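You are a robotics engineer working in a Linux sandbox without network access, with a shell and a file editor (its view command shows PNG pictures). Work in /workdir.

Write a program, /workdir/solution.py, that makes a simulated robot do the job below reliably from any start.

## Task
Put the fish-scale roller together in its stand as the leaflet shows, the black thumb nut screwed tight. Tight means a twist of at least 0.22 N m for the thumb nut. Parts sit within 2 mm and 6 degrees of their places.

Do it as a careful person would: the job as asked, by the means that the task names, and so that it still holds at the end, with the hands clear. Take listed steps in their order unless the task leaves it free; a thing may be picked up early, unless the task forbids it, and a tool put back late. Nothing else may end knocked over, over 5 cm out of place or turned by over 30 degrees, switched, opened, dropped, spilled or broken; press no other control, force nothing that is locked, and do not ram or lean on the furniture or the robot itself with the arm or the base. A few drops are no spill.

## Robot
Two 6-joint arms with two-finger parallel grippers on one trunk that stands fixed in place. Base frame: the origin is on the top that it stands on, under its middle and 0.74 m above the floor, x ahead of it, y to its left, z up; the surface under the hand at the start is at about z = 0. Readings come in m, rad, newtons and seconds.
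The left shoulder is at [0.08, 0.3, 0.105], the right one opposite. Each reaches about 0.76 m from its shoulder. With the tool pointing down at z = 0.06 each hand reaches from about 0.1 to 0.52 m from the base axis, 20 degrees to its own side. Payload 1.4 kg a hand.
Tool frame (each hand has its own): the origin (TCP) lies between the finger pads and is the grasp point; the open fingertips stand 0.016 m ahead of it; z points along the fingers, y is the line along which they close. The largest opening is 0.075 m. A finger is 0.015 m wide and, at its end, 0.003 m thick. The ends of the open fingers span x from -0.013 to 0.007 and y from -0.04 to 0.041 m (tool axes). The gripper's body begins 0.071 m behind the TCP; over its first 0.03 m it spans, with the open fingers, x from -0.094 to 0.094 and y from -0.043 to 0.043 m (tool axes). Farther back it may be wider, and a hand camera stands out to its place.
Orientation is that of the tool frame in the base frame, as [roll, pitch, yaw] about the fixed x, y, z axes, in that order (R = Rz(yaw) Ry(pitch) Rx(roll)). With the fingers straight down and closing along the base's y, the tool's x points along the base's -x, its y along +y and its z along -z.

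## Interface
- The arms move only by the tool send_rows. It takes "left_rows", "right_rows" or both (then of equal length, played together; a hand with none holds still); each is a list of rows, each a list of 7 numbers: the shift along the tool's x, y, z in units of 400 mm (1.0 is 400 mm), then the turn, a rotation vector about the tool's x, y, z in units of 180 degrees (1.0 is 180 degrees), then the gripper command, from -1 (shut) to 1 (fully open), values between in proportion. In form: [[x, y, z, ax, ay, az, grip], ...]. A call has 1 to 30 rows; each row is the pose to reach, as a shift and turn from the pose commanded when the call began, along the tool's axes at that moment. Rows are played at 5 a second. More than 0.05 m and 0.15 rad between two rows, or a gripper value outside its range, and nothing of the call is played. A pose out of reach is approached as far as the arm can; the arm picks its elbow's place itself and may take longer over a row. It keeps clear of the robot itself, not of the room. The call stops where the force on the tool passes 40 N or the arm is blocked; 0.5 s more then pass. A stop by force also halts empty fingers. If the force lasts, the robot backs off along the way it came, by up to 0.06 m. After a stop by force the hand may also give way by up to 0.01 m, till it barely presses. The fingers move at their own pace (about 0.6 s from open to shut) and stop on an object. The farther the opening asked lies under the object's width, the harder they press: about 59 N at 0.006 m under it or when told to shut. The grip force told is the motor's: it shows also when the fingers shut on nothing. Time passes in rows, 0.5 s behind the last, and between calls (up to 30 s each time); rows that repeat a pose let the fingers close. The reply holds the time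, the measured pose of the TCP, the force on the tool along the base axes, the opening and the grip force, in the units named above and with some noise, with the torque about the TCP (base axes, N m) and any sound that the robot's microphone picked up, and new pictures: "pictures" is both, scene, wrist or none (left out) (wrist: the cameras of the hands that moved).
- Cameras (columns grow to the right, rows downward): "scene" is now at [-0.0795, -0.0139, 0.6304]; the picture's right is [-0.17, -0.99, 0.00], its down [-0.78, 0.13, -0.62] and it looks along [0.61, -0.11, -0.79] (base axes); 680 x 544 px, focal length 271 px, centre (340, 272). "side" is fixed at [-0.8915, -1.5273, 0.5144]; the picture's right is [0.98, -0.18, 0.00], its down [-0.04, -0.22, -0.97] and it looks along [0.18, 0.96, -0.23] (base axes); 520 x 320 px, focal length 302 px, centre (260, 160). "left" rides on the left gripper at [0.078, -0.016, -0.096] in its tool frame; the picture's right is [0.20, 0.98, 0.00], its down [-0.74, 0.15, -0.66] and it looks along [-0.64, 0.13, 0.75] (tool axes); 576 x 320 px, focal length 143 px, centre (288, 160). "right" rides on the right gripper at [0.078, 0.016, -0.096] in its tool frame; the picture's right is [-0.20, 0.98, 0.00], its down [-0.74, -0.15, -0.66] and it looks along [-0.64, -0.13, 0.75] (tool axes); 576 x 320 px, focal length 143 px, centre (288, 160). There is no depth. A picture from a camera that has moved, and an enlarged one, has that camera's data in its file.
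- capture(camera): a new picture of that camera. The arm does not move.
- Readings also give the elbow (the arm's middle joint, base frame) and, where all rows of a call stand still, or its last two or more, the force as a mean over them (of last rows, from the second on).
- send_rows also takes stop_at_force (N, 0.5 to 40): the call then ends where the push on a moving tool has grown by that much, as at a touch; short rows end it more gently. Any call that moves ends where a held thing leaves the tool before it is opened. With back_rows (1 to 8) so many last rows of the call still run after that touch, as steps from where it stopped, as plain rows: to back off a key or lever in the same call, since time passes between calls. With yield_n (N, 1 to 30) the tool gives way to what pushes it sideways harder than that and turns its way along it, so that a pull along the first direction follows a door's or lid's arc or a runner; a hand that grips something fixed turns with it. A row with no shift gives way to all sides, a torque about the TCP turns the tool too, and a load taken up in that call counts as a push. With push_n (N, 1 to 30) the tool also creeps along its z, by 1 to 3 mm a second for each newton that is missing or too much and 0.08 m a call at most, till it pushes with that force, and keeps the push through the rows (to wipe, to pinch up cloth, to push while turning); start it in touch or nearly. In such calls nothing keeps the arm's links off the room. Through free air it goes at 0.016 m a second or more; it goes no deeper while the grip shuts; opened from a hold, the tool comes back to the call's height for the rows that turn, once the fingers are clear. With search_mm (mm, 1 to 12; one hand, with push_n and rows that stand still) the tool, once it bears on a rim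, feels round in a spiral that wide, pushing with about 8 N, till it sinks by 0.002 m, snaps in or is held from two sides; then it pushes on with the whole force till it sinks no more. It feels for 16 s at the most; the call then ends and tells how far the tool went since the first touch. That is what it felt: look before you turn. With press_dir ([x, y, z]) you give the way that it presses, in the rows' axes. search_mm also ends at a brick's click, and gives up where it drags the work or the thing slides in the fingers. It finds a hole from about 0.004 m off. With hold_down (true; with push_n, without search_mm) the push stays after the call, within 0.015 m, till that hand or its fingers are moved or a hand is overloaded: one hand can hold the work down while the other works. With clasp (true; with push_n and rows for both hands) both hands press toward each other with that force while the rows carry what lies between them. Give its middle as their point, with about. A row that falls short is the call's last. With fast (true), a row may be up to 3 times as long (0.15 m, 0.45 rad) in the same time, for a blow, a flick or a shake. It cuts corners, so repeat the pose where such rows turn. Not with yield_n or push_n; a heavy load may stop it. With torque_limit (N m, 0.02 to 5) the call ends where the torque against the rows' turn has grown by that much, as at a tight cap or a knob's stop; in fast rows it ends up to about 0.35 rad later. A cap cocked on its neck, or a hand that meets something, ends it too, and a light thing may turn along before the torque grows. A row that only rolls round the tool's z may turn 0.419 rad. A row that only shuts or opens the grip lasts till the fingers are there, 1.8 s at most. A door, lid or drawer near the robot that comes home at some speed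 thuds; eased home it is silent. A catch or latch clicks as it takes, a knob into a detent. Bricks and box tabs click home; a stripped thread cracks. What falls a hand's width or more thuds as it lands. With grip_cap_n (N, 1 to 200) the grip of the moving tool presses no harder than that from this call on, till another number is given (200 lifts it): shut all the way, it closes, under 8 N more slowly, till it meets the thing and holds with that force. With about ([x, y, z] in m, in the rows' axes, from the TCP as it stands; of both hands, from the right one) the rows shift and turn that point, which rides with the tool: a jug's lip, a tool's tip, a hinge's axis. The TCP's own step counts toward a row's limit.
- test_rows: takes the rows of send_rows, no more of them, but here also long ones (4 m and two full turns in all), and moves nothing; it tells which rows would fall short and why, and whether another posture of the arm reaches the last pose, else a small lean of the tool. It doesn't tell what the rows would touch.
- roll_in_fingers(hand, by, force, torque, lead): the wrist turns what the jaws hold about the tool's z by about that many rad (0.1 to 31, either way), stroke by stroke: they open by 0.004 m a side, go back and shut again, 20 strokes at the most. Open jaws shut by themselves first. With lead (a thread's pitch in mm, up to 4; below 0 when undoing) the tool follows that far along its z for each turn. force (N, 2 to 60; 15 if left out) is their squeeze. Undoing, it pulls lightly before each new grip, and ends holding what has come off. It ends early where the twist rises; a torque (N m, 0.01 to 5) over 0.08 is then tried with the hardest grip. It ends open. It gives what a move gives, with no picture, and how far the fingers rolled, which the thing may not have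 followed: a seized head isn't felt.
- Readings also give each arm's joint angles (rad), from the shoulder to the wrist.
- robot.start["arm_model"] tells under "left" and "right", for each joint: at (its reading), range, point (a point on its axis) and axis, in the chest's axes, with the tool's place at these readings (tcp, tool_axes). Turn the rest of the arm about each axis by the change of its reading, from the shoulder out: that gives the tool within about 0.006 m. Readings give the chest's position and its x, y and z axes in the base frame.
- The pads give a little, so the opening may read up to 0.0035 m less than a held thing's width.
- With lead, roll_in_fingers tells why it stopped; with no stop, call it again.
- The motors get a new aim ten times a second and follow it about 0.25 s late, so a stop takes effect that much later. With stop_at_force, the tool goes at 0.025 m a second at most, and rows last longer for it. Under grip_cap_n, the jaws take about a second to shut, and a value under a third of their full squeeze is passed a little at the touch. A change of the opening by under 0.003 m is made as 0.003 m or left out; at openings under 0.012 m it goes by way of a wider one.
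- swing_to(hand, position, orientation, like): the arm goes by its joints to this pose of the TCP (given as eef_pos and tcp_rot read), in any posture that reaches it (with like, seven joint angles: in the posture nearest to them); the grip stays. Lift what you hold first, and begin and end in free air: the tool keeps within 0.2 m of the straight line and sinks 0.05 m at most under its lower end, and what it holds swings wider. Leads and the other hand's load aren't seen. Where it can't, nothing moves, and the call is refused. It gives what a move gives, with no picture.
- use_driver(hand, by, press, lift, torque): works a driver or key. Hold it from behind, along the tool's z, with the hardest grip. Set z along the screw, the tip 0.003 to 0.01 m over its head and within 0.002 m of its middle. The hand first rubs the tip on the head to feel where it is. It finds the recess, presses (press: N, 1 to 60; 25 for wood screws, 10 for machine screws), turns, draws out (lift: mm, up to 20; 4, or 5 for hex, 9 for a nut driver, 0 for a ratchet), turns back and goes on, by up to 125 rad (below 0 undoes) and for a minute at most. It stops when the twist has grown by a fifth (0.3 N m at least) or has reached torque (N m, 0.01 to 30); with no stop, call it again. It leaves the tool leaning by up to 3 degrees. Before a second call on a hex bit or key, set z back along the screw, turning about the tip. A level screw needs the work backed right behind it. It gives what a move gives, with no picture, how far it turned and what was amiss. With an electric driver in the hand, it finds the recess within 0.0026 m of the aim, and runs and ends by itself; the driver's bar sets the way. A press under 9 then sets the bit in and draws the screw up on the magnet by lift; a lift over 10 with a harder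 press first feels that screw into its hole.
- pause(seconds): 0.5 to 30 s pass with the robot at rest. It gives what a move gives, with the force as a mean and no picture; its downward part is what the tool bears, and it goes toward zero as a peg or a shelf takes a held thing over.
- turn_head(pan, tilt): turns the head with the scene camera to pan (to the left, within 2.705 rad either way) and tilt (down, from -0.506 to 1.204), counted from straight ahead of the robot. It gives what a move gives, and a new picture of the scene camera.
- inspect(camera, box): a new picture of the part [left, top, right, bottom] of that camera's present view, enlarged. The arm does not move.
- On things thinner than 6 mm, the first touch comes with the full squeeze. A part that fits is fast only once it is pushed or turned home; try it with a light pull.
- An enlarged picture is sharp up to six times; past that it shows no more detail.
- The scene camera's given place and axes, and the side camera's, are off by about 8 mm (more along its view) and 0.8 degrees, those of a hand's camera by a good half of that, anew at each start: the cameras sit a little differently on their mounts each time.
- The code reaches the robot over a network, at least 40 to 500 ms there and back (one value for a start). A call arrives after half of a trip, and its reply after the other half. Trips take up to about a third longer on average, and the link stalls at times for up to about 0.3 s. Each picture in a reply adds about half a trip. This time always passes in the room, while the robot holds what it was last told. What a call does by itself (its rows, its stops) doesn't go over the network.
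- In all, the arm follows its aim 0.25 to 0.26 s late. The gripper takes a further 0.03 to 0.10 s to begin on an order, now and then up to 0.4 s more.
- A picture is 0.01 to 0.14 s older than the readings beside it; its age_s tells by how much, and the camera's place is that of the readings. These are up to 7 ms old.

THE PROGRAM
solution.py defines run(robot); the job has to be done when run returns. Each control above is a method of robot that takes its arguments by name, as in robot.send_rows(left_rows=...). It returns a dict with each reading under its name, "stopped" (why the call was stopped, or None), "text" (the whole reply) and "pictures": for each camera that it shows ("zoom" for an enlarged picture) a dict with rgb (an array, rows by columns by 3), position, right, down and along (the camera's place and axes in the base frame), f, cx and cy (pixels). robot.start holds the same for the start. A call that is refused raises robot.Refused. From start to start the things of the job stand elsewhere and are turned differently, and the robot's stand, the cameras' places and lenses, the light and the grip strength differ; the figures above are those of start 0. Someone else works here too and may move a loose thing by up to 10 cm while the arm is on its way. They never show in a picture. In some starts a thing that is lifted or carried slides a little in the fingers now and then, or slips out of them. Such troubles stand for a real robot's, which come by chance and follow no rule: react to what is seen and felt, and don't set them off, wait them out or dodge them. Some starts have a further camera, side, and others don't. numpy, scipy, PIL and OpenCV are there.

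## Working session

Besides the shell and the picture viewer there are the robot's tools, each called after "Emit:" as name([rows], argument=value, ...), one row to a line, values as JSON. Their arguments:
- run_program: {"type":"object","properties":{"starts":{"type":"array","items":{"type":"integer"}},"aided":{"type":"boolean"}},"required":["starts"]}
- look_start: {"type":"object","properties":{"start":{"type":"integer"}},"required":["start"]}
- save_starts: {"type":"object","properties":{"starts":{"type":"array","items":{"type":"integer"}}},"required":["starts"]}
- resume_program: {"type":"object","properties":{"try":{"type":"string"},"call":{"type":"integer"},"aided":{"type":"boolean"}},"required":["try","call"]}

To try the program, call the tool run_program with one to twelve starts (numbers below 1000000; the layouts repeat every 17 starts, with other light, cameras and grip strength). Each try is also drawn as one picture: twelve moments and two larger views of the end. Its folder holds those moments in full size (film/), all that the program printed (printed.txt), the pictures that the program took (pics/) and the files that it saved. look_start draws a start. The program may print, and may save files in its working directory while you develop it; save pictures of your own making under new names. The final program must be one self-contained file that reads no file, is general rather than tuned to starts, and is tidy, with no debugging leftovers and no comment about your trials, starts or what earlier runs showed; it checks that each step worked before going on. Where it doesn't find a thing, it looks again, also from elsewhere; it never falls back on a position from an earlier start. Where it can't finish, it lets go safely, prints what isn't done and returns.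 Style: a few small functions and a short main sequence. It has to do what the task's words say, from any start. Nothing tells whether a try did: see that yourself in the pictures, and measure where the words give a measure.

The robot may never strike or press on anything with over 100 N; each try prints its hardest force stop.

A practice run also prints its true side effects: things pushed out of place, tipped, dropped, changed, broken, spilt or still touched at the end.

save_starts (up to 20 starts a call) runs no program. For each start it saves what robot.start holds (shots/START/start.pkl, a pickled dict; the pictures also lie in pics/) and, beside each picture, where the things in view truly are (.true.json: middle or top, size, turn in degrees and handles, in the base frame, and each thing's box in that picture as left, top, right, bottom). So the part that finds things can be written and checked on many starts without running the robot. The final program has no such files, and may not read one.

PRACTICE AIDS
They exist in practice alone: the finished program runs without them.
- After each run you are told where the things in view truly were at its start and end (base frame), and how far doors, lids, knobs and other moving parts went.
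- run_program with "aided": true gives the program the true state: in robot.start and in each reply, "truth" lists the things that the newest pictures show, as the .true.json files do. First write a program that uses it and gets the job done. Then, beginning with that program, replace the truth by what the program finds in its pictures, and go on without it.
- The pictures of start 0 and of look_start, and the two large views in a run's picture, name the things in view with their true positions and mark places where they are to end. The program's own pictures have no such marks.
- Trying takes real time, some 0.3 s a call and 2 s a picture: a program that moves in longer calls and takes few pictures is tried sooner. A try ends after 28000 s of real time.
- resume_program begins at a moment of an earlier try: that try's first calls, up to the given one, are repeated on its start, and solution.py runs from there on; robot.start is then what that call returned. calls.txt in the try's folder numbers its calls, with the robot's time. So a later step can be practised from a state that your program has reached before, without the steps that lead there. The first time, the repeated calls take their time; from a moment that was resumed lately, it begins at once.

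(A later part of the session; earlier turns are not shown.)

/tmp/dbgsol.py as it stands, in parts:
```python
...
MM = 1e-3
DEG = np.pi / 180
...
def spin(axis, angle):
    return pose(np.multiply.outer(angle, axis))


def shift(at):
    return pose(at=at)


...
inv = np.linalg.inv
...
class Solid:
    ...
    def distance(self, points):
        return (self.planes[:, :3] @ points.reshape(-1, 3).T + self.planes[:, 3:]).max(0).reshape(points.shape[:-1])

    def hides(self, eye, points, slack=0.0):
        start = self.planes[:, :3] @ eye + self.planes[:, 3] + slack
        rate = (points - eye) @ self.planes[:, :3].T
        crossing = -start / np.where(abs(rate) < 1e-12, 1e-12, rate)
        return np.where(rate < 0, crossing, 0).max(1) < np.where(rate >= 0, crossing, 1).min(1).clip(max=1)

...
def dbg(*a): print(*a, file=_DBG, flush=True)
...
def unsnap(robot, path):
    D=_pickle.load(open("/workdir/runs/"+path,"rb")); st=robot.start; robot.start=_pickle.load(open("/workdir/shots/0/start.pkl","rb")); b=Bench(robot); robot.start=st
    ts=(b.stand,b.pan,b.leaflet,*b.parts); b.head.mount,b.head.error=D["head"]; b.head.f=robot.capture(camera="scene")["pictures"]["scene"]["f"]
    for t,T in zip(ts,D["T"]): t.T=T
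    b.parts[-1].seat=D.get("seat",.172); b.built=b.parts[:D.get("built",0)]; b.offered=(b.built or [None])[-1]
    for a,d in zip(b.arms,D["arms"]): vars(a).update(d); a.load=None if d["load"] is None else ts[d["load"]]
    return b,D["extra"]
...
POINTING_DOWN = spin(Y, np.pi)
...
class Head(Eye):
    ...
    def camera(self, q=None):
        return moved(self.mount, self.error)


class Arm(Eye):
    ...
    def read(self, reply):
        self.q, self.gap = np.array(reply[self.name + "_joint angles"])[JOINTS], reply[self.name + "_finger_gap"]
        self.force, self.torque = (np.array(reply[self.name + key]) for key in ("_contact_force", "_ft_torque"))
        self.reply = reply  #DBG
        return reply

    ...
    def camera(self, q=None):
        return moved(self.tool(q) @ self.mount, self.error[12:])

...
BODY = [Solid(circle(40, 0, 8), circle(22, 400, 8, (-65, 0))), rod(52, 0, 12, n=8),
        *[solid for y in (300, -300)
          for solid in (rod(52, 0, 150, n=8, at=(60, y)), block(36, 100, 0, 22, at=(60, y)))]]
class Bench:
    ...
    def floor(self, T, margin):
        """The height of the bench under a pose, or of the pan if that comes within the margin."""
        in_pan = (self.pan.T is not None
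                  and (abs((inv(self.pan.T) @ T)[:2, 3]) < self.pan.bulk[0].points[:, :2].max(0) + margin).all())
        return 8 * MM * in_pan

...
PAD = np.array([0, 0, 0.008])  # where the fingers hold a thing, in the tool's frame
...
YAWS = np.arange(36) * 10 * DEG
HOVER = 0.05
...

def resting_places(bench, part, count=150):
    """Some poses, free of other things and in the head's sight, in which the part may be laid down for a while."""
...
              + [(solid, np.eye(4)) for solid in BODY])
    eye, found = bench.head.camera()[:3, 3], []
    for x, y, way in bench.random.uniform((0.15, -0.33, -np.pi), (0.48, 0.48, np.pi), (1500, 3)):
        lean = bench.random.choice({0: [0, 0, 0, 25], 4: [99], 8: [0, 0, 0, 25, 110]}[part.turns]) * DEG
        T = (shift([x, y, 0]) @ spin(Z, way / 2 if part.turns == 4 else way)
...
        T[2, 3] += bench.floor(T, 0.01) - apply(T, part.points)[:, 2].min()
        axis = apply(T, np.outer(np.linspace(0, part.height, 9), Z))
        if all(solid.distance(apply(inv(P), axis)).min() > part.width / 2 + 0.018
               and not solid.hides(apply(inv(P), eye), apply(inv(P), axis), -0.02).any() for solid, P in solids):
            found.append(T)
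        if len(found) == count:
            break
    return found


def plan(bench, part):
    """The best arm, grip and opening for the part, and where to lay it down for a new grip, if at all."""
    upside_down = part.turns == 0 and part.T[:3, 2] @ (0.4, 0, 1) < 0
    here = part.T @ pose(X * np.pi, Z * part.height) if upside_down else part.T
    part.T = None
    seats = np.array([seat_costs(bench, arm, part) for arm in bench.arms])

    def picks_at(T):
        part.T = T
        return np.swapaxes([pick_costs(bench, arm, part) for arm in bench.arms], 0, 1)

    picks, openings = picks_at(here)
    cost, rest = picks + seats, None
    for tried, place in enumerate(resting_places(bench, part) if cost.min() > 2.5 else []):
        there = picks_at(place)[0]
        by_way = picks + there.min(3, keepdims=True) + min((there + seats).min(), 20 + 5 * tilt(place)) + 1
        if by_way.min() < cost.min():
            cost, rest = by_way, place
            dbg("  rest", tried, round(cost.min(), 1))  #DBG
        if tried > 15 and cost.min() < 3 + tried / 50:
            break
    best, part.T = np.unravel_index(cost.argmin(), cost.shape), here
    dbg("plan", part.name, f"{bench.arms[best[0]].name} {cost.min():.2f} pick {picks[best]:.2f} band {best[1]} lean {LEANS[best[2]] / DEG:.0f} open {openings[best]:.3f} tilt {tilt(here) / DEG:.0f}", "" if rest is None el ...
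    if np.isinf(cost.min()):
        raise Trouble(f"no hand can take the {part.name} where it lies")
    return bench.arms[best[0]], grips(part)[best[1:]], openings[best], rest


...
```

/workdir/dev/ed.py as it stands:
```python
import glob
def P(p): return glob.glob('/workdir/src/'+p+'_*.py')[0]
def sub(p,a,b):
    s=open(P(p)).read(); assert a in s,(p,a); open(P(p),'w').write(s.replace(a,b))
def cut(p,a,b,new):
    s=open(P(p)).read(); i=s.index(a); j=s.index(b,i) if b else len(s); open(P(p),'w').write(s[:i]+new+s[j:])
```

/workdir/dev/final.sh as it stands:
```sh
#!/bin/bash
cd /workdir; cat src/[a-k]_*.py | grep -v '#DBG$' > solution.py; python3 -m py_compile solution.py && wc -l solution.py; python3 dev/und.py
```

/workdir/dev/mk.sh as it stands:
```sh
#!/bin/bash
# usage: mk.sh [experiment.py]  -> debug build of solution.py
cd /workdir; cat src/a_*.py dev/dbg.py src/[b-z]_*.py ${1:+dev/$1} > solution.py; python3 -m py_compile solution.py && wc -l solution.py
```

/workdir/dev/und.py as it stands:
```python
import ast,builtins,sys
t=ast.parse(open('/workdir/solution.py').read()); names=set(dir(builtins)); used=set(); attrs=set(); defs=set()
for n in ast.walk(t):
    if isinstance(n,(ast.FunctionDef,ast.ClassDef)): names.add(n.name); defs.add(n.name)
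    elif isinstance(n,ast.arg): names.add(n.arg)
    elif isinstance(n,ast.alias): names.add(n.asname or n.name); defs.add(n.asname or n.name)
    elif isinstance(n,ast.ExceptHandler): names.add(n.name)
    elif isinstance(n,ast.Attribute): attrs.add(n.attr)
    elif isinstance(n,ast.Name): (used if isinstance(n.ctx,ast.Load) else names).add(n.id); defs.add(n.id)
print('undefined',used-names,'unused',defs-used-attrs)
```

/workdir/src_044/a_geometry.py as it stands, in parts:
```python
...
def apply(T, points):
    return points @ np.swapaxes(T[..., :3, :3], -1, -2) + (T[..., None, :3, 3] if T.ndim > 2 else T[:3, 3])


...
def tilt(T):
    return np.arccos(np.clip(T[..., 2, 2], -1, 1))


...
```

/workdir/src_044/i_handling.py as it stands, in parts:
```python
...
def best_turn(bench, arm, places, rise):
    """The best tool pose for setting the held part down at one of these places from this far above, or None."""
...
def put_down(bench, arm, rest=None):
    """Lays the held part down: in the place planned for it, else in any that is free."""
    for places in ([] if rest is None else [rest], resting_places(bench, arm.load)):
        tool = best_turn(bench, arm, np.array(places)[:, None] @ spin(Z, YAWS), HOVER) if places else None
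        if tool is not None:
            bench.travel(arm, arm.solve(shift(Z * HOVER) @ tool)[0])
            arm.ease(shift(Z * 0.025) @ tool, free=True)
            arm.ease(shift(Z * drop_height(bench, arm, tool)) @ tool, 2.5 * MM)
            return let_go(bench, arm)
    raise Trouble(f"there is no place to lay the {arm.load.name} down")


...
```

```bash
cd /workdir/dev; sed -n '/^def put_down/,/^def find_seat/p' ../src/i_handling.py; cat > e_.py <<'EOF'
from ed import *
sub('h','def resting_places(bench, part, count=150):','def resting_places(bench, part, slant=0, count=150):')
sub('h','lean = bench.random.choice({0: [0, 0, 0, 25], 4: [99], 8: [0, 0, 0, 25, 110]}[part.turns]) * DEG','lean = (bench.random.choice({0: [0, 0, 0, 25], 4: [99], 8: [0, 0, 0, 25, 110]}[part.turns]) - slant) * DEG')
sub('i','''in the place planned for it, else in any that is free."""
    for places in ([] if rest is None else [rest], resting_places(bench, arm.load)):
''','''in the place planned for it, else in any free one, as flat as the hold allows."""
    for slant in (0, 0, 10, 25, 40, 60):
        places, rest = resting_places(bench, arm.load, slant) if rest is None else [rest], None
''')
EOF
python3 e_.py; cd ..; dev/final.sh; awk 'length>120' solution.py; dev/mk.sh; cp solution.py /tmp/dbgsol.py; cd /tmp/w; cat > /tmp/q11.py <<'EOF'
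import os; os.environ['OPENBLAS_NUM_THREADS']='1'
exec(open('/tmp/q8.py').read().split("b,_=unsnap")[0])
S.dbg=lambda *a:None
from multiprocessing import Pool
b,_=unsnap(r,'042_start211/state382.pkl')
def job(a):
    ai,pi,z,lean=a; arm=b.arms[ai]; part=b.parts[pi]; T=part.T; part.T=None
    arm.load=part; arm.hold=inv(shift(Z*z*MM)@spin(Y,-lean*DEG)@POINTING_DOWN@shift(-PAD)); arm.gap=(0.008 if z>85 else 0.026) if pi==0 else part.width
    res=None
    for slant in (0,10,25,40,60):
        places=resting_places(b,part,slant)
        if places and best_turn(b,arm,np.array(places)[:,None]@spin(Z,YAWS),HOVER) is not None: res=slant; break
    part.T=T; arm.load=None; return res
if __name__=='__main__':
    L=(-20,10,30,50,70,100,130,160)
    with Pool() as p:
        for pi,z in ((0,160),(0,150),(0,135),(0,102),(0,40),(1,4),(3,20),(6,14)):
            print(pi,z,p.map(job,[(1,pi,z,l) for l in L]),flush=True)
EOF
time timeout 560 python3 /tmp/q11.py
```

```text
def put_down(bench, arm, rest=None):
    """Lays the held part down: in the place planned for it, else in any that is free."""
    for places in ([] if rest is None else [rest], resting_places(bench, arm.load)):
        tool = best_turn(bench, arm, np.array(places)[:, None] @ spin(Z, YAWS), HOVER) if places else None
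        if tool is not None:
            bench.travel(arm, arm.solve(shift(Z * HOVER) @ tool)[0])
            arm.ease(shift(Z * 0.025) @ tool, free=True)
            arm.ease(shift(Z * drop_height(bench, arm, tool)) @ tool, 2.5 * MM)
            return let_go(bench, arm)
    raise Trouble(f"there is no place to lay the {arm.load.name} down")


def find_seat(bench, arm, part, close):
1526 solution.py
undefined set() unused {'run', '_'}
1575 solution.py
0 160 [25, 25, 25, 10, 0, 0, 0, None]
0 150 [25, 40, 25, 10, 0, 0, 0, None]
0 135 [25, 40, 25, 10, 0, 0, 0, None]
0 102 [25, 40, 25, 10, 0, 0, 0, None]
0 40 [25, 40, 25, 10, 0, 0, 0, None]
1 4 [0, 0, 0, 0, 0, 40, None, None]
3 20 [0, 0, 0, 0, 0, 40, 60, None]
6 14 [0, 0, 0, 0, 0, 0, 0, 0]
real	0m58.021s
user	1m35.207s
sys	0m2.111s
```

```bash
cd /workdir; cat > dev/e44.py <<'EOF'

_rp, _insert, _slants = resting_places, insert, [10, 25, 40]
def insert(bench, arm):
    global resting_places
    if _slants:
        s = _slants.pop(0); dbg("FORCED SLANT", s)
        resting_places = lambda b, p, slant=0: _rp(b, p, max(s, slant))
        try: put_down(bench, arm)
        finally: resting_places = _rp
        dbg("LAID", s, apply(bench.parts[0].T, Z * 0.082) * 1000, tilt(bench.parts[0].T) / DEG, arm.reply.get("sound"))
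        return
    _insert(bench, arm)
    if bench.built: bench.tightness = 1e-3
EOF
dev/mk.sh e44.py
```

```text
1588 solution.py
```

Emit:
run_program(starts=[262,259,246], aided=true)

```text
start 262: the program ran to its end; ended at 939 s after 490 calls; force stops 0; side effects: none; picture: runs/045_start262/film.png
truly, at the start (base frame, m): roller stand middle [0.223, 0.312, 0.023], turned -105.0 degrees; roller handle middle [0.553, -0.165, 0.016], turned -87.0 degrees; stitch disc middle [0.349, -0.136, 0.022], turned -90.0 degrees; narrow spacer middle [0.284, -0.031, 0.023], turned -90.0 degrees; scale drum middle [0.267, -0.14, 0.021], turned -111.0 degrees; wide spacer middle [0.129, -0.084, 0.008], turned -107.0 degrees; stitch disc middle [0.349, -0.031, 0.022], turned -90.0 degrees; thumb nut middle [0.272, -0.221, 0.014], turned 138.0 degrees; leaflet middle [0.607, 0.191, 0.133], turned -88.0 degrees; roller pan middle [0.329, -0.091, 0.016], turned -90.0 degrees; sprinkles jar middle [0.24, -0.571, 0.035], turned -95.0 degrees
truly, at the end (base frame, m): roller stand middle [0.223, 0.312, 0.023], turned -105.0 degrees; roller handle middle [0.223, 0.312, 0.094], turned 73.0 degrees; stitch disc middle [0.349, -0.136, 0.022], turned -90.0 degrees; narrow spacer middle [0.284, -0.031, 0.023], turned -90.0 degrees; scale drum middle [0.267, -0.14, 0.021], turned -111.0 degrees; wide spacer middle [0.129, -0.084, 0.008], turned -107.0 degrees; stitch disc middle [0.349, -0.031, 0.022], turned -90.0 degrees; thumb nut middle [0.272, -0.221, 0.014], turned 138.0 degrees; sprinkles jar middle [0.24, -0.571, 0.035], turned -95.0 degrees
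The roller is together, its thumb nut tightened with about 0.00 N m.

start 259: the program ran to its end; ended at 598 s after 351 calls; force stops 0; side effects: none; picture: runs/045_start259/film.png
truly, at the start (base frame, m): roller stand middle [0.221, 0.152, 0.023], turned 113.0 degrees; roller handle middle [0.463, 0.019, 0.09], turned 47.0 degrees; stitch disc middle [0.365, -0.124, 0.022], turned -89.0 degrees; narrow spacer middle [0.298, -0.02, 0.023], turned -89.0 degrees; scale drum middle [0.233, -0.095, 0.026], turned 52.0 degrees; wide spacer middle [0.165, -0.117, 0.008], turned 128.0 degrees; stitch disc middle [0.363, -0.019, 0.022], turned -89.0 degrees; thumb nut middle [0.197, -0.217, 0.01], turned 50.0 degrees; roller pan middle [0.344, -0.08, 0.016], turned -89.0 degrees; leaflet middle [0.626, 0.145, 0.133], turned -78.0 degrees; sprinkles jar middle [0.331, -0.574, 0.035], turned -88.0 degrees
truly, at the end (base frame, m): roller stand middle [0.221, 0.152, 0.023], turned 113.0 degrees; roller handle middle [0.221, 0.152, 0.094], turned 25.0 degrees; stitch disc middle [0.365, -0.124, 0.022], turned -89.0 degrees; narrow spacer middle [0.298, -0.02, 0.023], turned -89.0 degrees; scale drum middle [0.233, -0.095, 0.026], turned 52.0 degrees; wide spacer middle [0.165, -0.117, 0.008], turned 128.0 degrees; stitch disc middle [0.363, -0.019, 0.022], turned -89.0 degrees; thumb nut middle [0.197, -0.217, 0.01], turned 50.0 degrees; sprinkles jar middle [0.331, -0.574, 0.035], turned -88.0 degrees
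The roller is together, its thumb nut tightened with about 0.00 N m.

start 246: the program ran to its end; ended at 744 s after 409 calls; force stops 0; side effects: none; picture: runs/045_start246/film.png
truly, at the start (base frame, m): roller stand middle [0.334, 0.237, 0.023], turned -152.0 degrees; roller handle middle [0.548, -0.076, 0.055], turned -99.0 degrees; stitch disc middle [0.365, -0.174, 0.022], turned -95.0 degrees; narrow spacer middle [0.309, -0.064, 0.023], turned -95.0 degrees; scale drum middle [0.189, -0.132, 0.027], turned 174.0 degrees; wide spacer middle [0.239, -0.223, 0.019], turned -151.0 degrees; stitch disc middle [0.374, -0.069, 0.022], turned -95.0 degrees; thumb nut middle [0.123, -0.094, 0.01], turned -64.0 degrees; roller pan middle [0.349, -0.127, 0.016], turned -95.0 degrees; sprinkles jar middle [0.194, -0.564, 0.035], turned -103.0 degrees; leaflet middle [0.685, 0.059, 0.133], turned -98.0 degrees; pond cake middle [0.521, 0.186, -0.221], turned -98.0 degrees; garnish pan middle [0.475, -0.13, -0.247], turned -98.0 degrees
truly, at the end (base frame, m): roller stand middle [0.334, 0.237, 0.023], turned -152.0 degrees; roller handle middle [0.334, 0.237, 0.094], turned -62.0 degrees; stitch disc middle [0.365, -0.174, 0.022], turned -95.0 degrees; narrow spacer middle [0.309, -0.064, 0.023], turned -95.0 degrees; scale drum middle [0.189, -0.132, 0.027], turned 174.0 degrees; wide spacer middle [0.239, -0.223, 0.019], turned -151.0 degrees; stitch disc middle [0.394, -0.108, 0.012], turned 173.0 degrees; thumb nut middle [0.123, -0.094, 0.01], turned -64.0 degrees; sprinkles jar middle [0.194, -0.564, 0.035], turned -103.0 degrees
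The roller is together, its thumb nut tightened with about 0.00 N m.
```

```bash
cd /workdir; for s in 262 259 246; do echo == $s; grep -hE "LAID|TROUBLE|^plan|thud" runs/045_start$s/dbg.txt | cut -c1-130; done; dev/final.sh
```

```text
== 262
plan handle right 3.12 pick 0.13 band 0 lean 120 open 0.056 tilt 98 [ 389. -248.   31.]
plan handle right 2.14 pick 0.77 band 1 lean 60 open 0.022 tilt 86 
LAID 10 [288.29 158.97  14.63] 89.1766637013771 None
plan handle right 1.86 pick 1.16 band 0 lean 70 open 0.044 tilt 86 
LAID 25 [ 293.82 -309.09   36.36] 74.05186177632095 None
plan handle right 1.78 pick 0.63 band 0 lean 80 open 0.044 tilt 86 
LAID 40 [ 414.98 -275.62   56.61] 58.647142704362345 None
plan handle right 3.33 pick 0.16 band 0 lean 110 open 0.056 tilt 87 [107.  82.  31.]
plan handle right 1.56 pick 0.86 band 0 lean 70 open 0.044 tilt 86 
== 259
plan handle left 0.61 pick 0.27 band 0 lean 60 open 0.056 tilt 1 
LAID 10 [203.35 310.71  17.31] 88.42524146267107 None
plan handle left 0.71 pick 0.37 band 0 lean 60 open 0.056 tilt 88 
LAID 25 [241.4  403.85  36.43] 74.1320760785807 None
plan handle left 0.74 pick 0.37 band 0 lean 60 open 0.056 tilt 83 
LAID 40 [288.29 402.51  53.76] 59.111034735781075 None
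plan handle left 1.28 pick 0.29 band 0 lean 70 open 0.056 tilt 89 
== 246
plan handle right 1.06 pick 0.11 band 0 lean 80 open 0.056 tilt 59 
LAID 10 [ 297.2  -313.36   18.47] 88.49491102743576 None
plan handle right 0.60 pick 0.16 band 0 lean 70 open 0.056 tilt 88 
LAID 25 [ 350.   -326.38   35.84] 74.29472418896549 None
plan handle right 0.89 pick 0.29 band 0 lean 70 open 0.056 tilt 87 
LAID 40 [ 357.77 -115.87   60.67] 59.43033727398157 None
plan handle left 2.58 pick 0.74 band 0 lean 100 open 0.056 tilt 90 [224. 334.  31.]
plan handle left 0.73 pick 0.23 band 0 lean 70 open 0.056 tilt 88 
1526 solution.py
undefined set() unused {'run', '_'}
```

```bash
cd /workdir/dev; cat > e_.py <<'EOF'
from ed import *
cut('h','def resting_places','def plan(','''def resting_places(bench, part, slant=0, count=150):
    """Poses in which the part may be laid down, free of other things and in sight; tipped up by slant degrees."""
    solids = ([(solid, T) for solid, T in bench.solids(part) if solid is not bench.pan.bulk[0]]
              + [(solid, np.eye(4)) for solid in BODY])
    eye, found = bench.head.camera()[:3, 3], []

    def resting(T):
        return shift(Z * (bench.floor(T, 0.01) - apply(T, part.points)[:, 2].min())) @ T

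    for x, y, way in bench.random.uniform((0.15, -0.33, -np.pi), (0.48, 0.48, np.pi), (1500, 3)):
        lean = bench.random.choice({0: [0, 0, 0, 25], 4: [99], 8: [0, 0, 0, 25, 110]}[part.turns]) * DEG
        T = resting(shift([x, y, 0]) @ spin(Z, way / 2 if part.turns == 4 else way)
                    @ spin(Y, lean) @ shift(-Z * part.height / 2))
        axis = apply(T, np.outer(np.linspace(0, part.height, 9), Z))
        if all(solid.distance(apply(inv(P), axis)).min() > part.width / 2 + 0.018
               and not solid.hides(apply(inv(P), eye), apply(inv(P), axis), -0.02).any() for solid, P in solids):
            found.append(resting(T @ spin(Y, -slant * DEG)))
        if len(found) == count:
            break
    return found


''')
EOF
python3 e_.py; cd ..; dev/mk.sh; cp solution.py /tmp/dbgsol.py; (cd /tmp/w; timeout 500 python3 /tmp/q11.py); dev/final.sh; awk 'length>120' solution.py; grep -nE "DBG|dbg|open\(|pickle|truth" solution.py; diff solution_044.py.bak solution.py | grep -c '^[<>]'
```

```text
1578 solution.py
0 160 [25, 25, 25, 10, 0, 0, 0, None]
0 150 [25, 40, 25, 10, 0, 0, 0, None]
0 135 [25, 40, 25, 10, 0, 0, 0, None]
0 102 [25, 40, 25, 10, 0, 0, 0, None]
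0 40 [25, 40, 25, 10, 0, 0, 0, None]
1 4 [0, 0, 0, 0, 0, 40, None, None]
3 20 [0, 0, 0, 0, 0, 40, 60, None]
6 14 [0, 0, 0, 0, 0, 0, 0, 0]
1529 solution.py
undefined set() unused {'_', 'run'}
20
```

Emit:
run_program(starts=[289,290,291,292,293,294,295,296,297,300,305,313], aided=false)

```text
start 289: the program ran to its end; ended at 1901 s after 1196 calls; force stops 0; side effects: none; picture: runs/046_start289/film.png
truly, at the start (base frame, m): roller stand middle [0.311, 0.22, 0.023], turned -114.0 degrees; roller handle middle [0.484, -0.083, 0.086], turned -97.0 degrees; stitch disc middle [0.35, -0.19, 0.022], turned -95.0 degrees; narrow spacer middle [0.295, -0.08, 0.023], turned -95.0 degrees; scale drum middle [0.207, -0.1, 0.021], turned 101.0 degrees; wide spacer middle [0.173, -0.02, 0.016], turned -167.0 degrees; stitch disc middle [0.36, -0.085, 0.022], turned -95.0 degrees; thumb nut middle [0.216, -0.232, 0.019], turned 117.0 degrees; roller pan middle [0.334, -0.143, 0.016], turned -95.0 degrees; leaflet middle [0.651, 0.102, 0.133], turned -83.0 degrees; sprinkles jar middle [0.301, -0.608, 0.035], turned -93.0 degrees; garnish pan middle [0.503, -0.132, -0.247], turned -88.0 degrees
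truly, at the end (base frame, m): roller stand middle [0.311, 0.22, 0.023], turned -114.0 degrees; roller handle middle [0.311, 0.22, 0.094], turned -24.0 degrees; stitch disc middle [0.311, 0.22, 0.161], turned -74.0 degrees; scale drum middle [0.311, 0.22, 0.128], turned 179.0 degrees; wide spacer middle [0.311, 0.22, 0.149], turned -15.0 degrees; stitch disc middle [0.311, 0.22, 0.101], turned 23.0 degrees; thumb nut middle [0.311, 0.22, 0.175], turned 24.0 degrees; sprinkles jar middle [0.301, -0.608, 0.035], turned -93.0 degrees; roller pan middle [0.337, -0.138, 0.016], turned -97.0 degrees
The roller is together, its thumb nut tightened with about 0.32 N m.

start 290: the program ran to its end; ended at 1845 s after 1090 calls; force stops 0; side effects: none; picture: runs/046_start290/film.png
truly, at the start (base frame, m): roller stand middle [0.148, 0.059, 0.023], turned -76.0 degrees; roller handle middle [0.504, -0.048, 0.086], turned 19.0 degrees; stitch disc middle [0.439, -0.174, 0.022], turned -59.0 degrees; narrow spacer middle [0.33, -0.117, 0.023], turned -59.0 degrees; scale drum middle [0.184, -0.141, 0.013], turned 140.0 degrees; wide spacer middle [0.307, -0.328, 0.016], turned 132.0 degrees; stitch disc middle [0.386, -0.084, 0.022], turned -59.0 degrees; thumb nut middle [0.244, -0.327, 0.01], turned 10.0 degrees; leaflet middle [0.475, 0.32, 0.133], turned -59.0 degrees; roller pan middle [0.399, -0.146, 0.016], turned -59.0 degrees; sprinkles jar middle [0.568, -0.604, 0.035], turned -64.0 degrees; garnish pan middle [0.512, -0.09, -0.247], turned -59.0 degrees
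truly, at the end (base frame, m): roller stand middle [0.148, 0.059, 0.023], turned -76.0 degrees; roller handle middle [0.148, 0.059, 0.094], turned 13.0 degrees; stitch disc middle [0.148, 0.058, 0.101], turned -75.0 degrees; scale drum middle [0.148, 0.058, 0.128], turned -125.0 degrees; wide spacer middle [0.148, 0.058, 0.149], turned 145.0 degrees; stitch disc middle [0.148, 0.058, 0.161], turned -50.0 degrees; thumb nut middle [0.148, 0.059, 0.175], turned 127.0 degrees; leaflet middle [0.475, 0.32, 0.133], turned -59.0 degrees; sprinkles jar middle [0.568, -0.604, 0.035], turned -64.0 degrees
The roller is together, its thumb nut tightened with about 0.46 N m.

start 291: the program ran to its end; ended at 1833 s after 1256 calls; force stops 0; side effects: none; picture: runs/046_start291/film.png
truly, at the start (base frame, m): roller stand middle [0.223, 0.208, 0.023], turned 0.0 degrees; roller handle middle [0.542, -0.137, 0.017], turned 1.0 degrees; stitch disc middle [0.348, -0.202, 0.022], turned -89.0 degrees; narrow spacer middle [0.282, -0.098, 0.023], turned -89.0 degrees; scale drum middle [0.148, -0.214, 0.02], turned -71.0 degrees; wide spacer middle [0.133, -0.146, 0.008], turned 171.0 degrees; stitch disc middle [0.347, -0.097, 0.022], turned -89.0 degrees; thumb nut middle [0.114, -0.074, 0.01], turned 81.0 degrees; roller pan middle [0.327, -0.157, 0.016], turned -89.0 degrees; leaflet middle [0.621, 0.152, 0.133], turned -87.0 degrees; sprinkles jar middle [0.243, -0.638, 0.035], turned -94.0 degrees
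truly, at the end (base frame, m): roller stand middle [0.223, 0.208, 0.023], turned 0.0 degrees; roller handle middle [0.223, 0.207, 0.094], turned -91.0 degrees; stitch disc middle [0.223, 0.208, 0.101], turned -88.0 degrees; narrow spacer middle [0.223, 0.208, 0.11], turned -89.0 degrees; scale drum middle [0.223, 0.208, 0.128], turned 72.0 degrees; wide spacer middle [0.223, 0.208, 0.149], turned -66.0 degrees; stitch disc middle [0.223, 0.208, 0.161], turned -44.0 degrees; thumb nut middle [0.223, 0.208, 0.175], turned 170.0 degrees; sprinkles jar middle [0.243, -0.638, 0.035], turned -94.0 degrees; roller pan middle [0.327, -0.157, 0.016], turned -89.0 degrees
The roller is together, its thumb nut tightened with about 0.46 N m.

start 292: the program ran to its end; ended at 1860 s after 1103 calls; force stops 0; side effects: none; picture: runs/046_start292/film.png
truly, at the start (base frame, m): roller stand middle [0.221, 0.172, 0.023], turned -23.0 degrees; roller handle middle [0.566, 0.039, 0.016], turned 13.0 degrees; stitch disc middle [0.388, -0.12, 0.022], turned -77.0 degrees; narrow spacer middle [0.301, -0.032, 0.023], turned -77.0 degrees; scale drum middle [0.24, -0.245, 0.02], turned -5.0 degrees; wide spacer middle [0.293, -0.2, 0.02], turned 100.0 degrees; stitch disc middle [0.364, -0.017, 0.022], turned -77.0 degrees; thumb nut middle [0.131, -0.034, 0.01], turned -49.0 degrees; leaflet middle [0.58, 0.273, 0.133], turned -79.0 degrees; roller pan middle [0.358, -0.08, 0.016], turned -77.0 degrees; sprinkles jar middle [0.379, -0.568, 0.035], turned -82.0 degrees; pond cake middle [0.41, 0.25, -0.221], turned -77.0 degrees; garnish pan middle [0.482, -0.062, -0.247], turned -77.0 degrees
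truly, at the end (base frame, m): roller stand middle [0.221, 0.172, 0.023], turned -23.0 degrees; roller handle middle [0.22, 0.172, 0.094], turned -114.0 degrees; stitch disc middle [0.221, 0.172, 0.101], turned -86.0 degrees; scale drum middle [0.22, 0.172, 0.128], turned 127.0 degrees; wide spacer middle [0.22, 0.172, 0.149], turned 63.0 degrees; stitch disc middle [0.221, 0.172, 0.161], turned -87.0 degrees; thumb nut middle [0.22, 0.172, 0.175], turned 36.0 degrees; sprinkles jar middle [0.379, -0.568, 0.035], turned -82.0 degrees
The roller is together, its thumb nut tightened with about 0.41 N m.

start 293: the program ran to its end; ended at 1727 s after 1073 calls; force stops 0; side effects: none; picture: runs/046_start293/film.png
truly, at the start (base frame, m): roller stand middle [0.221, 0.152, 0.023], turned 113.0 degrees; roller handle middle [0.463, 0.019, 0.09], turned 47.0 degrees; stitch disc middle [0.365, -0.124, 0.022], turned -89.0 degrees; narrow spacer middle [0.298, -0.02, 0.023], turned -89.0 degrees; scale drum middle [0.233, -0.095, 0.026], turned 52.0 degrees; wide spacer middle [0.165, -0.117, 0.008], turned 128.0 degrees; stitch disc middle [0.363, -0.019, 0.022], turned -89.0 degrees; thumb nut middle [0.197, -0.217, 0.01], turned 50.0 degrees; roller pan middle [0.344, -0.08, 0.016], turned -89.0 degrees; leaflet middle [0.626, 0.145, 0.133], turned -78.0 degrees; sprinkles jar middle [0.331, -0.574, 0.035], turned -88.0 degrees
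truly, at the end (base frame, m): roller stand middle [0.221, 0.152, 0.023], turned 113.0 degrees; roller handle middle [0.221, 0.152, 0.094], turned 113.0 degrees; stitch disc middle [0.221, 0.151, 0.101], turned -84.0 degrees; scale drum middle [0.221, 0.151, 0.128], turned 5.0 degrees; wide spacer middle [0.221, 0.151, 0.149], turned -101.0 degrees; stitch disc middle [0.221, 0.151, 0.161], turned -140.0 degrees; thumb nut middle [0.221, 0.152, 0.175], turned 12.0 degrees; sprinkles jar middle [0.331, -0.574, 0.035], turned -88.0 degrees
The roller is together, its thumb nut tightened with about 0.44 N m.

start 294: the program ran to its end; ended at 1593 s after 1111 calls; force stops 0; side effects: none; picture: runs/046_start294/film.png
truly, at the start (base frame, m): roller stand middle [0.219, 0.135, 0.023], turned -97.0 degrees; roller handle middle [0.421, -0.1, 0.09], turned -124.0 degrees; stitch disc middle [0.346, -0.235, 0.022], turned -96.0 degrees; narrow spacer middle [0.292, -0.124, 0.023], turned -96.0 degrees; scale drum middle [0.141, -0.068, 0.013], turned -143.0 degrees; wide spacer middle [0.128, -0.166, 0.008], turned -53.0 degrees; stitch disc middle [0.357, -0.13, 0.022], turned -96.0 degrees; thumb nut middle [0.187, -0.187, 0.019], turned 56.0 degrees; roller pan middle [0.331, -0.188, 0.016], turned -96.0 degrees; leaflet middle [0.654, 0.135, 0.133], turned -102.0 degrees; sprinkles jar middle [0.19, -0.656, 0.035], turned -101.0 degrees
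truly, at the end (base frame, m): roller stand middle [0.219, 0.135, 0.023], turned -98.0 degrees; roller handle middle [0.219, 0.135, 0.094], turned -99.0 degrees; stitch disc middle [0.219, 0.135, 0.161], turned -71.0 degrees; scale drum middle [0.219, 0.135, 0.128], turned -139.0 degrees; wide spacer middle [0.219, 0.135, 0.149], turned -3.0 degrees; stitch disc middle [0.219, 0.135, 0.101], turned -57.0 degrees; thumb nut middle [0.219, 0.135, 0.175], turned 97.0 degrees; sprinkles jar middle [0.19, -0.656, 0.035], turned -101.0 degrees; roller pan middle [0.33, -0.188, 0.016], turned -96.0 degrees
The roller is together, its thumb nut tightened with about 0.43 N m.

start 295: the program ran to its end; ended at 1504 s after 1077 calls; force stops 0; side effects: none; picture: runs/046_start295/film.png
truly, at the start (base frame, m): roller stand middle [0.263, 0.157, 0.023], turned 11.0 degrees; roller handle middle [0.392, -0.167, 0.09], turned 62.0 degrees; stitch disc middle [0.332, -0.166, 0.022], turned -83.0 degrees; narrow spacer middle [0.254, -0.071, 0.023], turned -83.0 degrees; scale drum middle [0.139, -0.184, 0.022], turned 73.0 degrees; wide spacer middle [0.127, -0.093, 0.015], turned -122.0 degrees; stitch disc middle [0.318, -0.062, 0.022], turned -83.0 degrees; thumb nut middle [0.22, -0.22, 0.018], turned 64.0 degrees; roller pan middle [0.306, -0.124, 0.016], turned -83.0 degrees; leaflet middle [0.601, 0.12, 0.133], turned -84.0 degrees; sprinkles jar middle [0.295, -0.635, 0.035], turned -91.0 degrees
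truly, at the end (base frame, m): roller stand middle [0.35, 0.115, 0.023], turned 7.0 degrees; roller handle middle [0.35, 0.114, 0.094], turned 96.0 degrees; stitch disc middle [0.35, 0.114, 0.161], turned -69.0 degrees; scale drum middle [0.35, 0.114, 0.128], turned 161.0 degrees; wide spacer middle [0.35, 0.114, 0.149], turned 3.0 degrees; stitch disc middle [0.35, 0.114, 0.101], turned -65.0 degrees; thumb nut middle [0.35, 0.114, 0.175], turned 114.0 degrees; sprinkles jar middle [0.295, -0.635, 0.035], turned -91.0 degrees; roller pan middle [0.306, -0.124, 0.016], turned -82.0 degrees
The roller is together, its thumb nut tightened with about 0.43 N m.

start 296: the program ran to its end; ended at 1824 s after 1263 calls; force stops 0; side effects: none; picture: runs/046_start296/film.png
truly, at the start (base frame, m): roller stand middle [0.223, 0.312, 0.023], turned -105.0 degrees; roller handle middle [0.553, -0.165, 0.016], turned -87.0 degrees; stitch disc middle [0.349, -0.136, 0.022], turned -90.0 degrees; narrow spacer middle [0.284, -0.031, 0.023], turned -90.0 degrees; scale drum middle [0.267, -0.14, 0.021], turned -111.0 degrees; wide spacer middle [0.129, -0.084, 0.008], turned -107.0 degrees; stitch disc middle [0.349, -0.031, 0.022], turned -90.0 degrees; thumb nut middle [0.272, -0.221, 0.014], turned 138.0 degrees; leaflet middle [0.607, 0.191, 0.133], turned -88.0 degrees; roller pan middle [0.329, -0.091, 0.016], turned -90.0 degrees; sprinkles jar middle [0.24, -0.571, 0.035], turned -95.0 degrees
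truly, at the end (base frame, m): roller stand middle [0.223, 0.312, 0.023], turned -105.0 degrees; roller handle middle [0.223, 0.312, 0.094], turned -16.0 degrees; stitch disc middle [0.223, 0.311, 0.161], turned -43.0 degrees; scale drum middle [0.223, 0.311, 0.128], turned -85.0 degrees; wide spacer middle [0.223, 0.311, 0.149], turned 65.0 degrees; stitch disc middle [0.223, 0.312, 0.101], turned -8.0 degrees; thumb nut middle [0.223, 0.312, 0.175], turned 47.0 degrees; sprinkles jar middle [0.24, -0.571, 0.035], turned -95.0 degrees
The roller is together, its thumb nut tightened with about 0.46 N m.

start 297: the program ran to its end; ended at 1875 s after 1070 calls; force stops 0; side effects: none; picture: runs/046_start297/film.png
truly, at the start (base frame, m): roller stand middle [0.334, 0.237, 0.023], turned -152.0 degrees; roller handle middle [0.548, -0.076, 0.055], turned -99.0 degrees; stitch disc middle [0.365, -0.174, 0.022], turned -95.0 degrees; narrow spacer middle [0.309, -0.064, 0.023], turned -95.0 degrees; scale drum middle [0.189, -0.132, 0.027], turned 174.0 degrees; wide spacer middle [0.239, -0.223, 0.019], turned -151.0 degrees; stitch disc middle [0.374, -0.069, 0.022], turned -95.0 degrees; thumb nut middle [0.123, -0.094, 0.01], turned -64.0 degrees; roller pan middle [0.349, -0.127, 0.016], turned -95.0 degrees; sprinkles jar middle [0.194, -0.564, 0.035], turned -103.0 degrees; leaflet middle [0.685, 0.059, 0.133], turned -98.0 degrees; garnish pan middle [0.475, -0.13, -0.247], turned -98.0 degrees
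truly, at the end (base frame, m): roller stand middle [0.334, 0.237, 0.023], turned -152.0 degrees; roller handle middle [0.334, 0.237, 0.094], turned -62.0 degrees; stitch disc middle [0.334, 0.237, 0.161], turned -67.0 degrees; scale drum middle [0.334, 0.237, 0.128], turned -121.0 degrees; wide spacer middle [0.334, 0.237, 0.149], turned -176.0 degrees; stitch disc middle [0.334, 0.237, 0.101], turned 23.0 degrees; thumb nut middle [0.334, 0.237, 0.175], turned 39.0 degrees; sprinkles jar middle [0.194, -0.564, 0.035], turned -103.0 degrees
The roller is together, its thumb nut tightened with about 0.43 N m.

start 300: the program ran to its end; ended at 1590 s after 1101 calls; force stops 0; side effects: none; picture: runs/046_start300/film.png
truly, at the start (base frame, m): roller stand middle [0.282, 0.282, 0.023], turned -125.0 degrees; roller handle middle [0.269, -0.155, 0.09], turned -101.0 degrees; stitch disc middle [0.333, -0.154, 0.022], turned -99.0 degrees; narrow spacer middle [0.285, -0.04, 0.023], turned -99.0 degrees; scale drum middle [0.143, -0.033, 0.013], turned 68.0 degrees; wide spacer middle [0.141, -0.202, 0.017], turned 143.0 degrees; stitch disc middle [0.349, -0.05, 0.022], turned -99.0 degrees; thumb nut middle [0.182, -0.116, 0.018], turned -3.0 degrees; roller pan middle [0.32, -0.106, 0.016], turned -99.0 degrees; leaflet middle [0.664, 0.11, 0.133], turned -98.0 degrees; sprinkles jar middle [0.155, -0.566, 0.035], turned -104.0 degrees
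truly, at the end (base frame, m): roller stand middle [0.282, 0.282, 0.023], turned -125.0 degrees; roller handle middle [0.282, 0.281, 0.094], turned -126.0 degrees; stitch disc middle [0.282, 0.281, 0.161], turned -48.0 degrees; narrow spacer middle [0.282, 0.282, 0.11], turned 57.0 degrees; scale drum middle [0.282, 0.281, 0.128], turned -122.0 degrees; wide spacer middle [0.282, 0.282, 0.149], turned 12.0 degrees; stitch disc middle [0.282, 0.282, 0.101], turned 35.0 degrees; thumb nut middle [0.282, 0.281, 0.175], turned -15.0 degrees; sprinkles jar middle [0.155, -0.566, 0.035], turned -104.0 degrees
The roller is together, its thumb nut tightened with about 0.42 N m.

start 305: the program ran to its end; ended at 1852 s after 1180 calls; force stops 0; side effects: none; picture: runs/046_start305/film.png
truly, at the start (base frame, m): roller stand middle [0.241, 0.12, 0.023], turned 55.0 degrees; roller handle middle [0.503, -0.119, 0.016], turned -4.0 degrees; stitch disc middle [0.297, -0.183, 0.022], turned -94.0 degrees; narrow spacer middle [0.239, -0.074, 0.023], turned -94.0 degrees; scale drum middle [0.078, -0.106, 0.013], turned 179.0 degrees; wide spacer middle [0.231, -0.13, 0.016], turned 113.0 degrees; stitch disc middle [0.304, -0.078, 0.022], turned -94.0 degrees; thumb nut middle [0.111, -0.037, 0.014], turned -30.0 degrees; roller pan middle [0.28, -0.137, 0.016], turned -94.0 degrees; leaflet middle [0.583, 0.113, 0.133], turned -93.0 degrees; garnish pan middle [0.403, -0.167, -0.247], turned -94.0 degrees; sprinkles jar middle [0.157, -0.622, 0.035], turned -99.0 degrees
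truly, at the end (base frame, m): roller stand middle [0.241, 0.12, 0.023], turned 55.0 degrees; roller handle middle [0.24, 0.12, 0.094], turned 145.0 degrees; stitch disc middle [0.241, 0.12, 0.161], turned -8.0 degrees; scale drum middle [0.241, 0.12, 0.128], turned -71.0 degrees; wide spacer middle [0.24, 0.12, 0.149], turned 79.0 degrees; stitch disc middle [0.241, 0.12, 0.101], turned -30.0 degrees; thumb nut middle [0.24, 0.12, 0.175], turned -154.0 degrees; sprinkles jar middle [0.157, -0.622, 0.035], turned -99.0 degrees; roller pan middle [0.28, -0.136, 0.016], turned -94.0 degrees
The roller is together, its thumb nut tightened with about 0.38 N m.

start 313: the program ran to its end; ended at 1806 s after 1152 calls; force stops 0; side effects: none; picture: runs/046_start313/film.png
truly, at the start (base frame, m): roller stand middle [0.223, 0.312, 0.023], turned -105.0 degrees; roller handle middle [0.553, -0.165, 0.016], turned -87.0 degrees; stitch disc middle [0.349, -0.136, 0.022], turned -90.0 degrees; narrow spacer middle [0.284, -0.031, 0.023], turned -90.0 degrees; scale drum middle [0.267, -0.14, 0.021], turned -111.0 degrees; wide spacer middle [0.129, -0.084, 0.008], turned -107.0 degrees; stitch disc middle [0.349, -0.031, 0.022], turned -90.0 degrees; thumb nut middle [0.272, -0.221, 0.014], turned 138.0 degrees; leaflet middle [0.607, 0.191, 0.133], turned -88.0 degrees; roller pan middle [0.329, -0.091, 0.016], turned -90.0 degrees; sprinkles jar middle [0.24, -0.571, 0.035], turned -95.0 degrees
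truly, at the end (base frame, m): roller stand middle [0.223, 0.312, 0.023], turned -105.0 degrees; roller handle middle [0.223, 0.312, 0.094], turned -105.0 degrees; stitch disc middle [0.223, 0.312, 0.101], turned -18.0 degrees; scale drum middle [0.223, 0.312, 0.128], turned -84.0 degrees; wide spacer middle [0.224, 0.312, 0.149], turned 72.0 degrees; stitch disc middle [0.223, 0.312, 0.161], turned -73.0 degrees; thumb nut middle [0.223, 0.312, 0.175], turned -1.0 degrees; sprinkles jar middle [0.24, -0.571, 0.035], turned -95.0 degrees
The roller is together, its thumb nut tightened with about 0.36 N m.
```

```bash
cd /workdir; cmp solution.py runs/046_start295/solution.py && echo same; for d in runs/046_*; do echo -n "$d captures at: "; awk '$4=="capture"{printf "%d ",$2}' $d/calls.txt; echo; done; ls runs/046_start295/film | head -20 | tr '\n' ' '; python3 - <<'EOF'
import cv2,numpy as np
cv2.imwrite('/tmp/f.png',np.vstack([cv2.imread(f'/workdir/runs/046_start{s}/film.png')[:h] for s,h in ((289,600),(295,1000))]))
EOF
```

```text
same
runs/046_start289 captures at: 14 16 28 34 214 226 232 239 241 242 244 252 254 690 692 694 1019 1113 
runs/046_start290 captures at: 15 17 29 35 285 297 303 312 314 316 318 320 322 778 
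runs/046_start291 captures at: 13 14 27 32 254 266 271 279 280 284 285 287 288 378 
runs/046_start292 captures at: 15 16 29 34 275 287 293 339 341 343 344 346 348 462 
runs/046_start293 captures at: 14 16 28 34 219 231 237 246 248 250 251 253 255 
runs/046_start294 captures at: 13 14 26 32 269 281 286 294 296 297 311 313 315 650 
runs/046_start295 captures at: 13 13 25 30 116 116 128 133 314 326 331 342 343 344 345 346 347 
runs/046_start296 captures at: 12 13 25 30 233 245 250 257 258 259 261 262 263 330 429 543 954 1200 
runs/046_start297 captures at: 16 18 30 37 230 243 249 258 261 263 265 267 270 
runs/046_start300 captures at: 13 13 26 31 249 261 266 311 312 313 325 326 327 838 
runs/046_start305 captures at: 14 15 27 33 245 257 262 312 313 321 335 336 337 463 
runs/046_start313 captures at: 14 15 27 33 221 234 239 252 253 255 256 258 259 344 1078 
00_0s.png 01_42s.png 02_116s.png 03_179s.png 04_284s.png 05_388s.png 06_491s.png 07_679s.png 08_840s.png 09_1036s.png 10_1419s.png 11_1504s.png 
```

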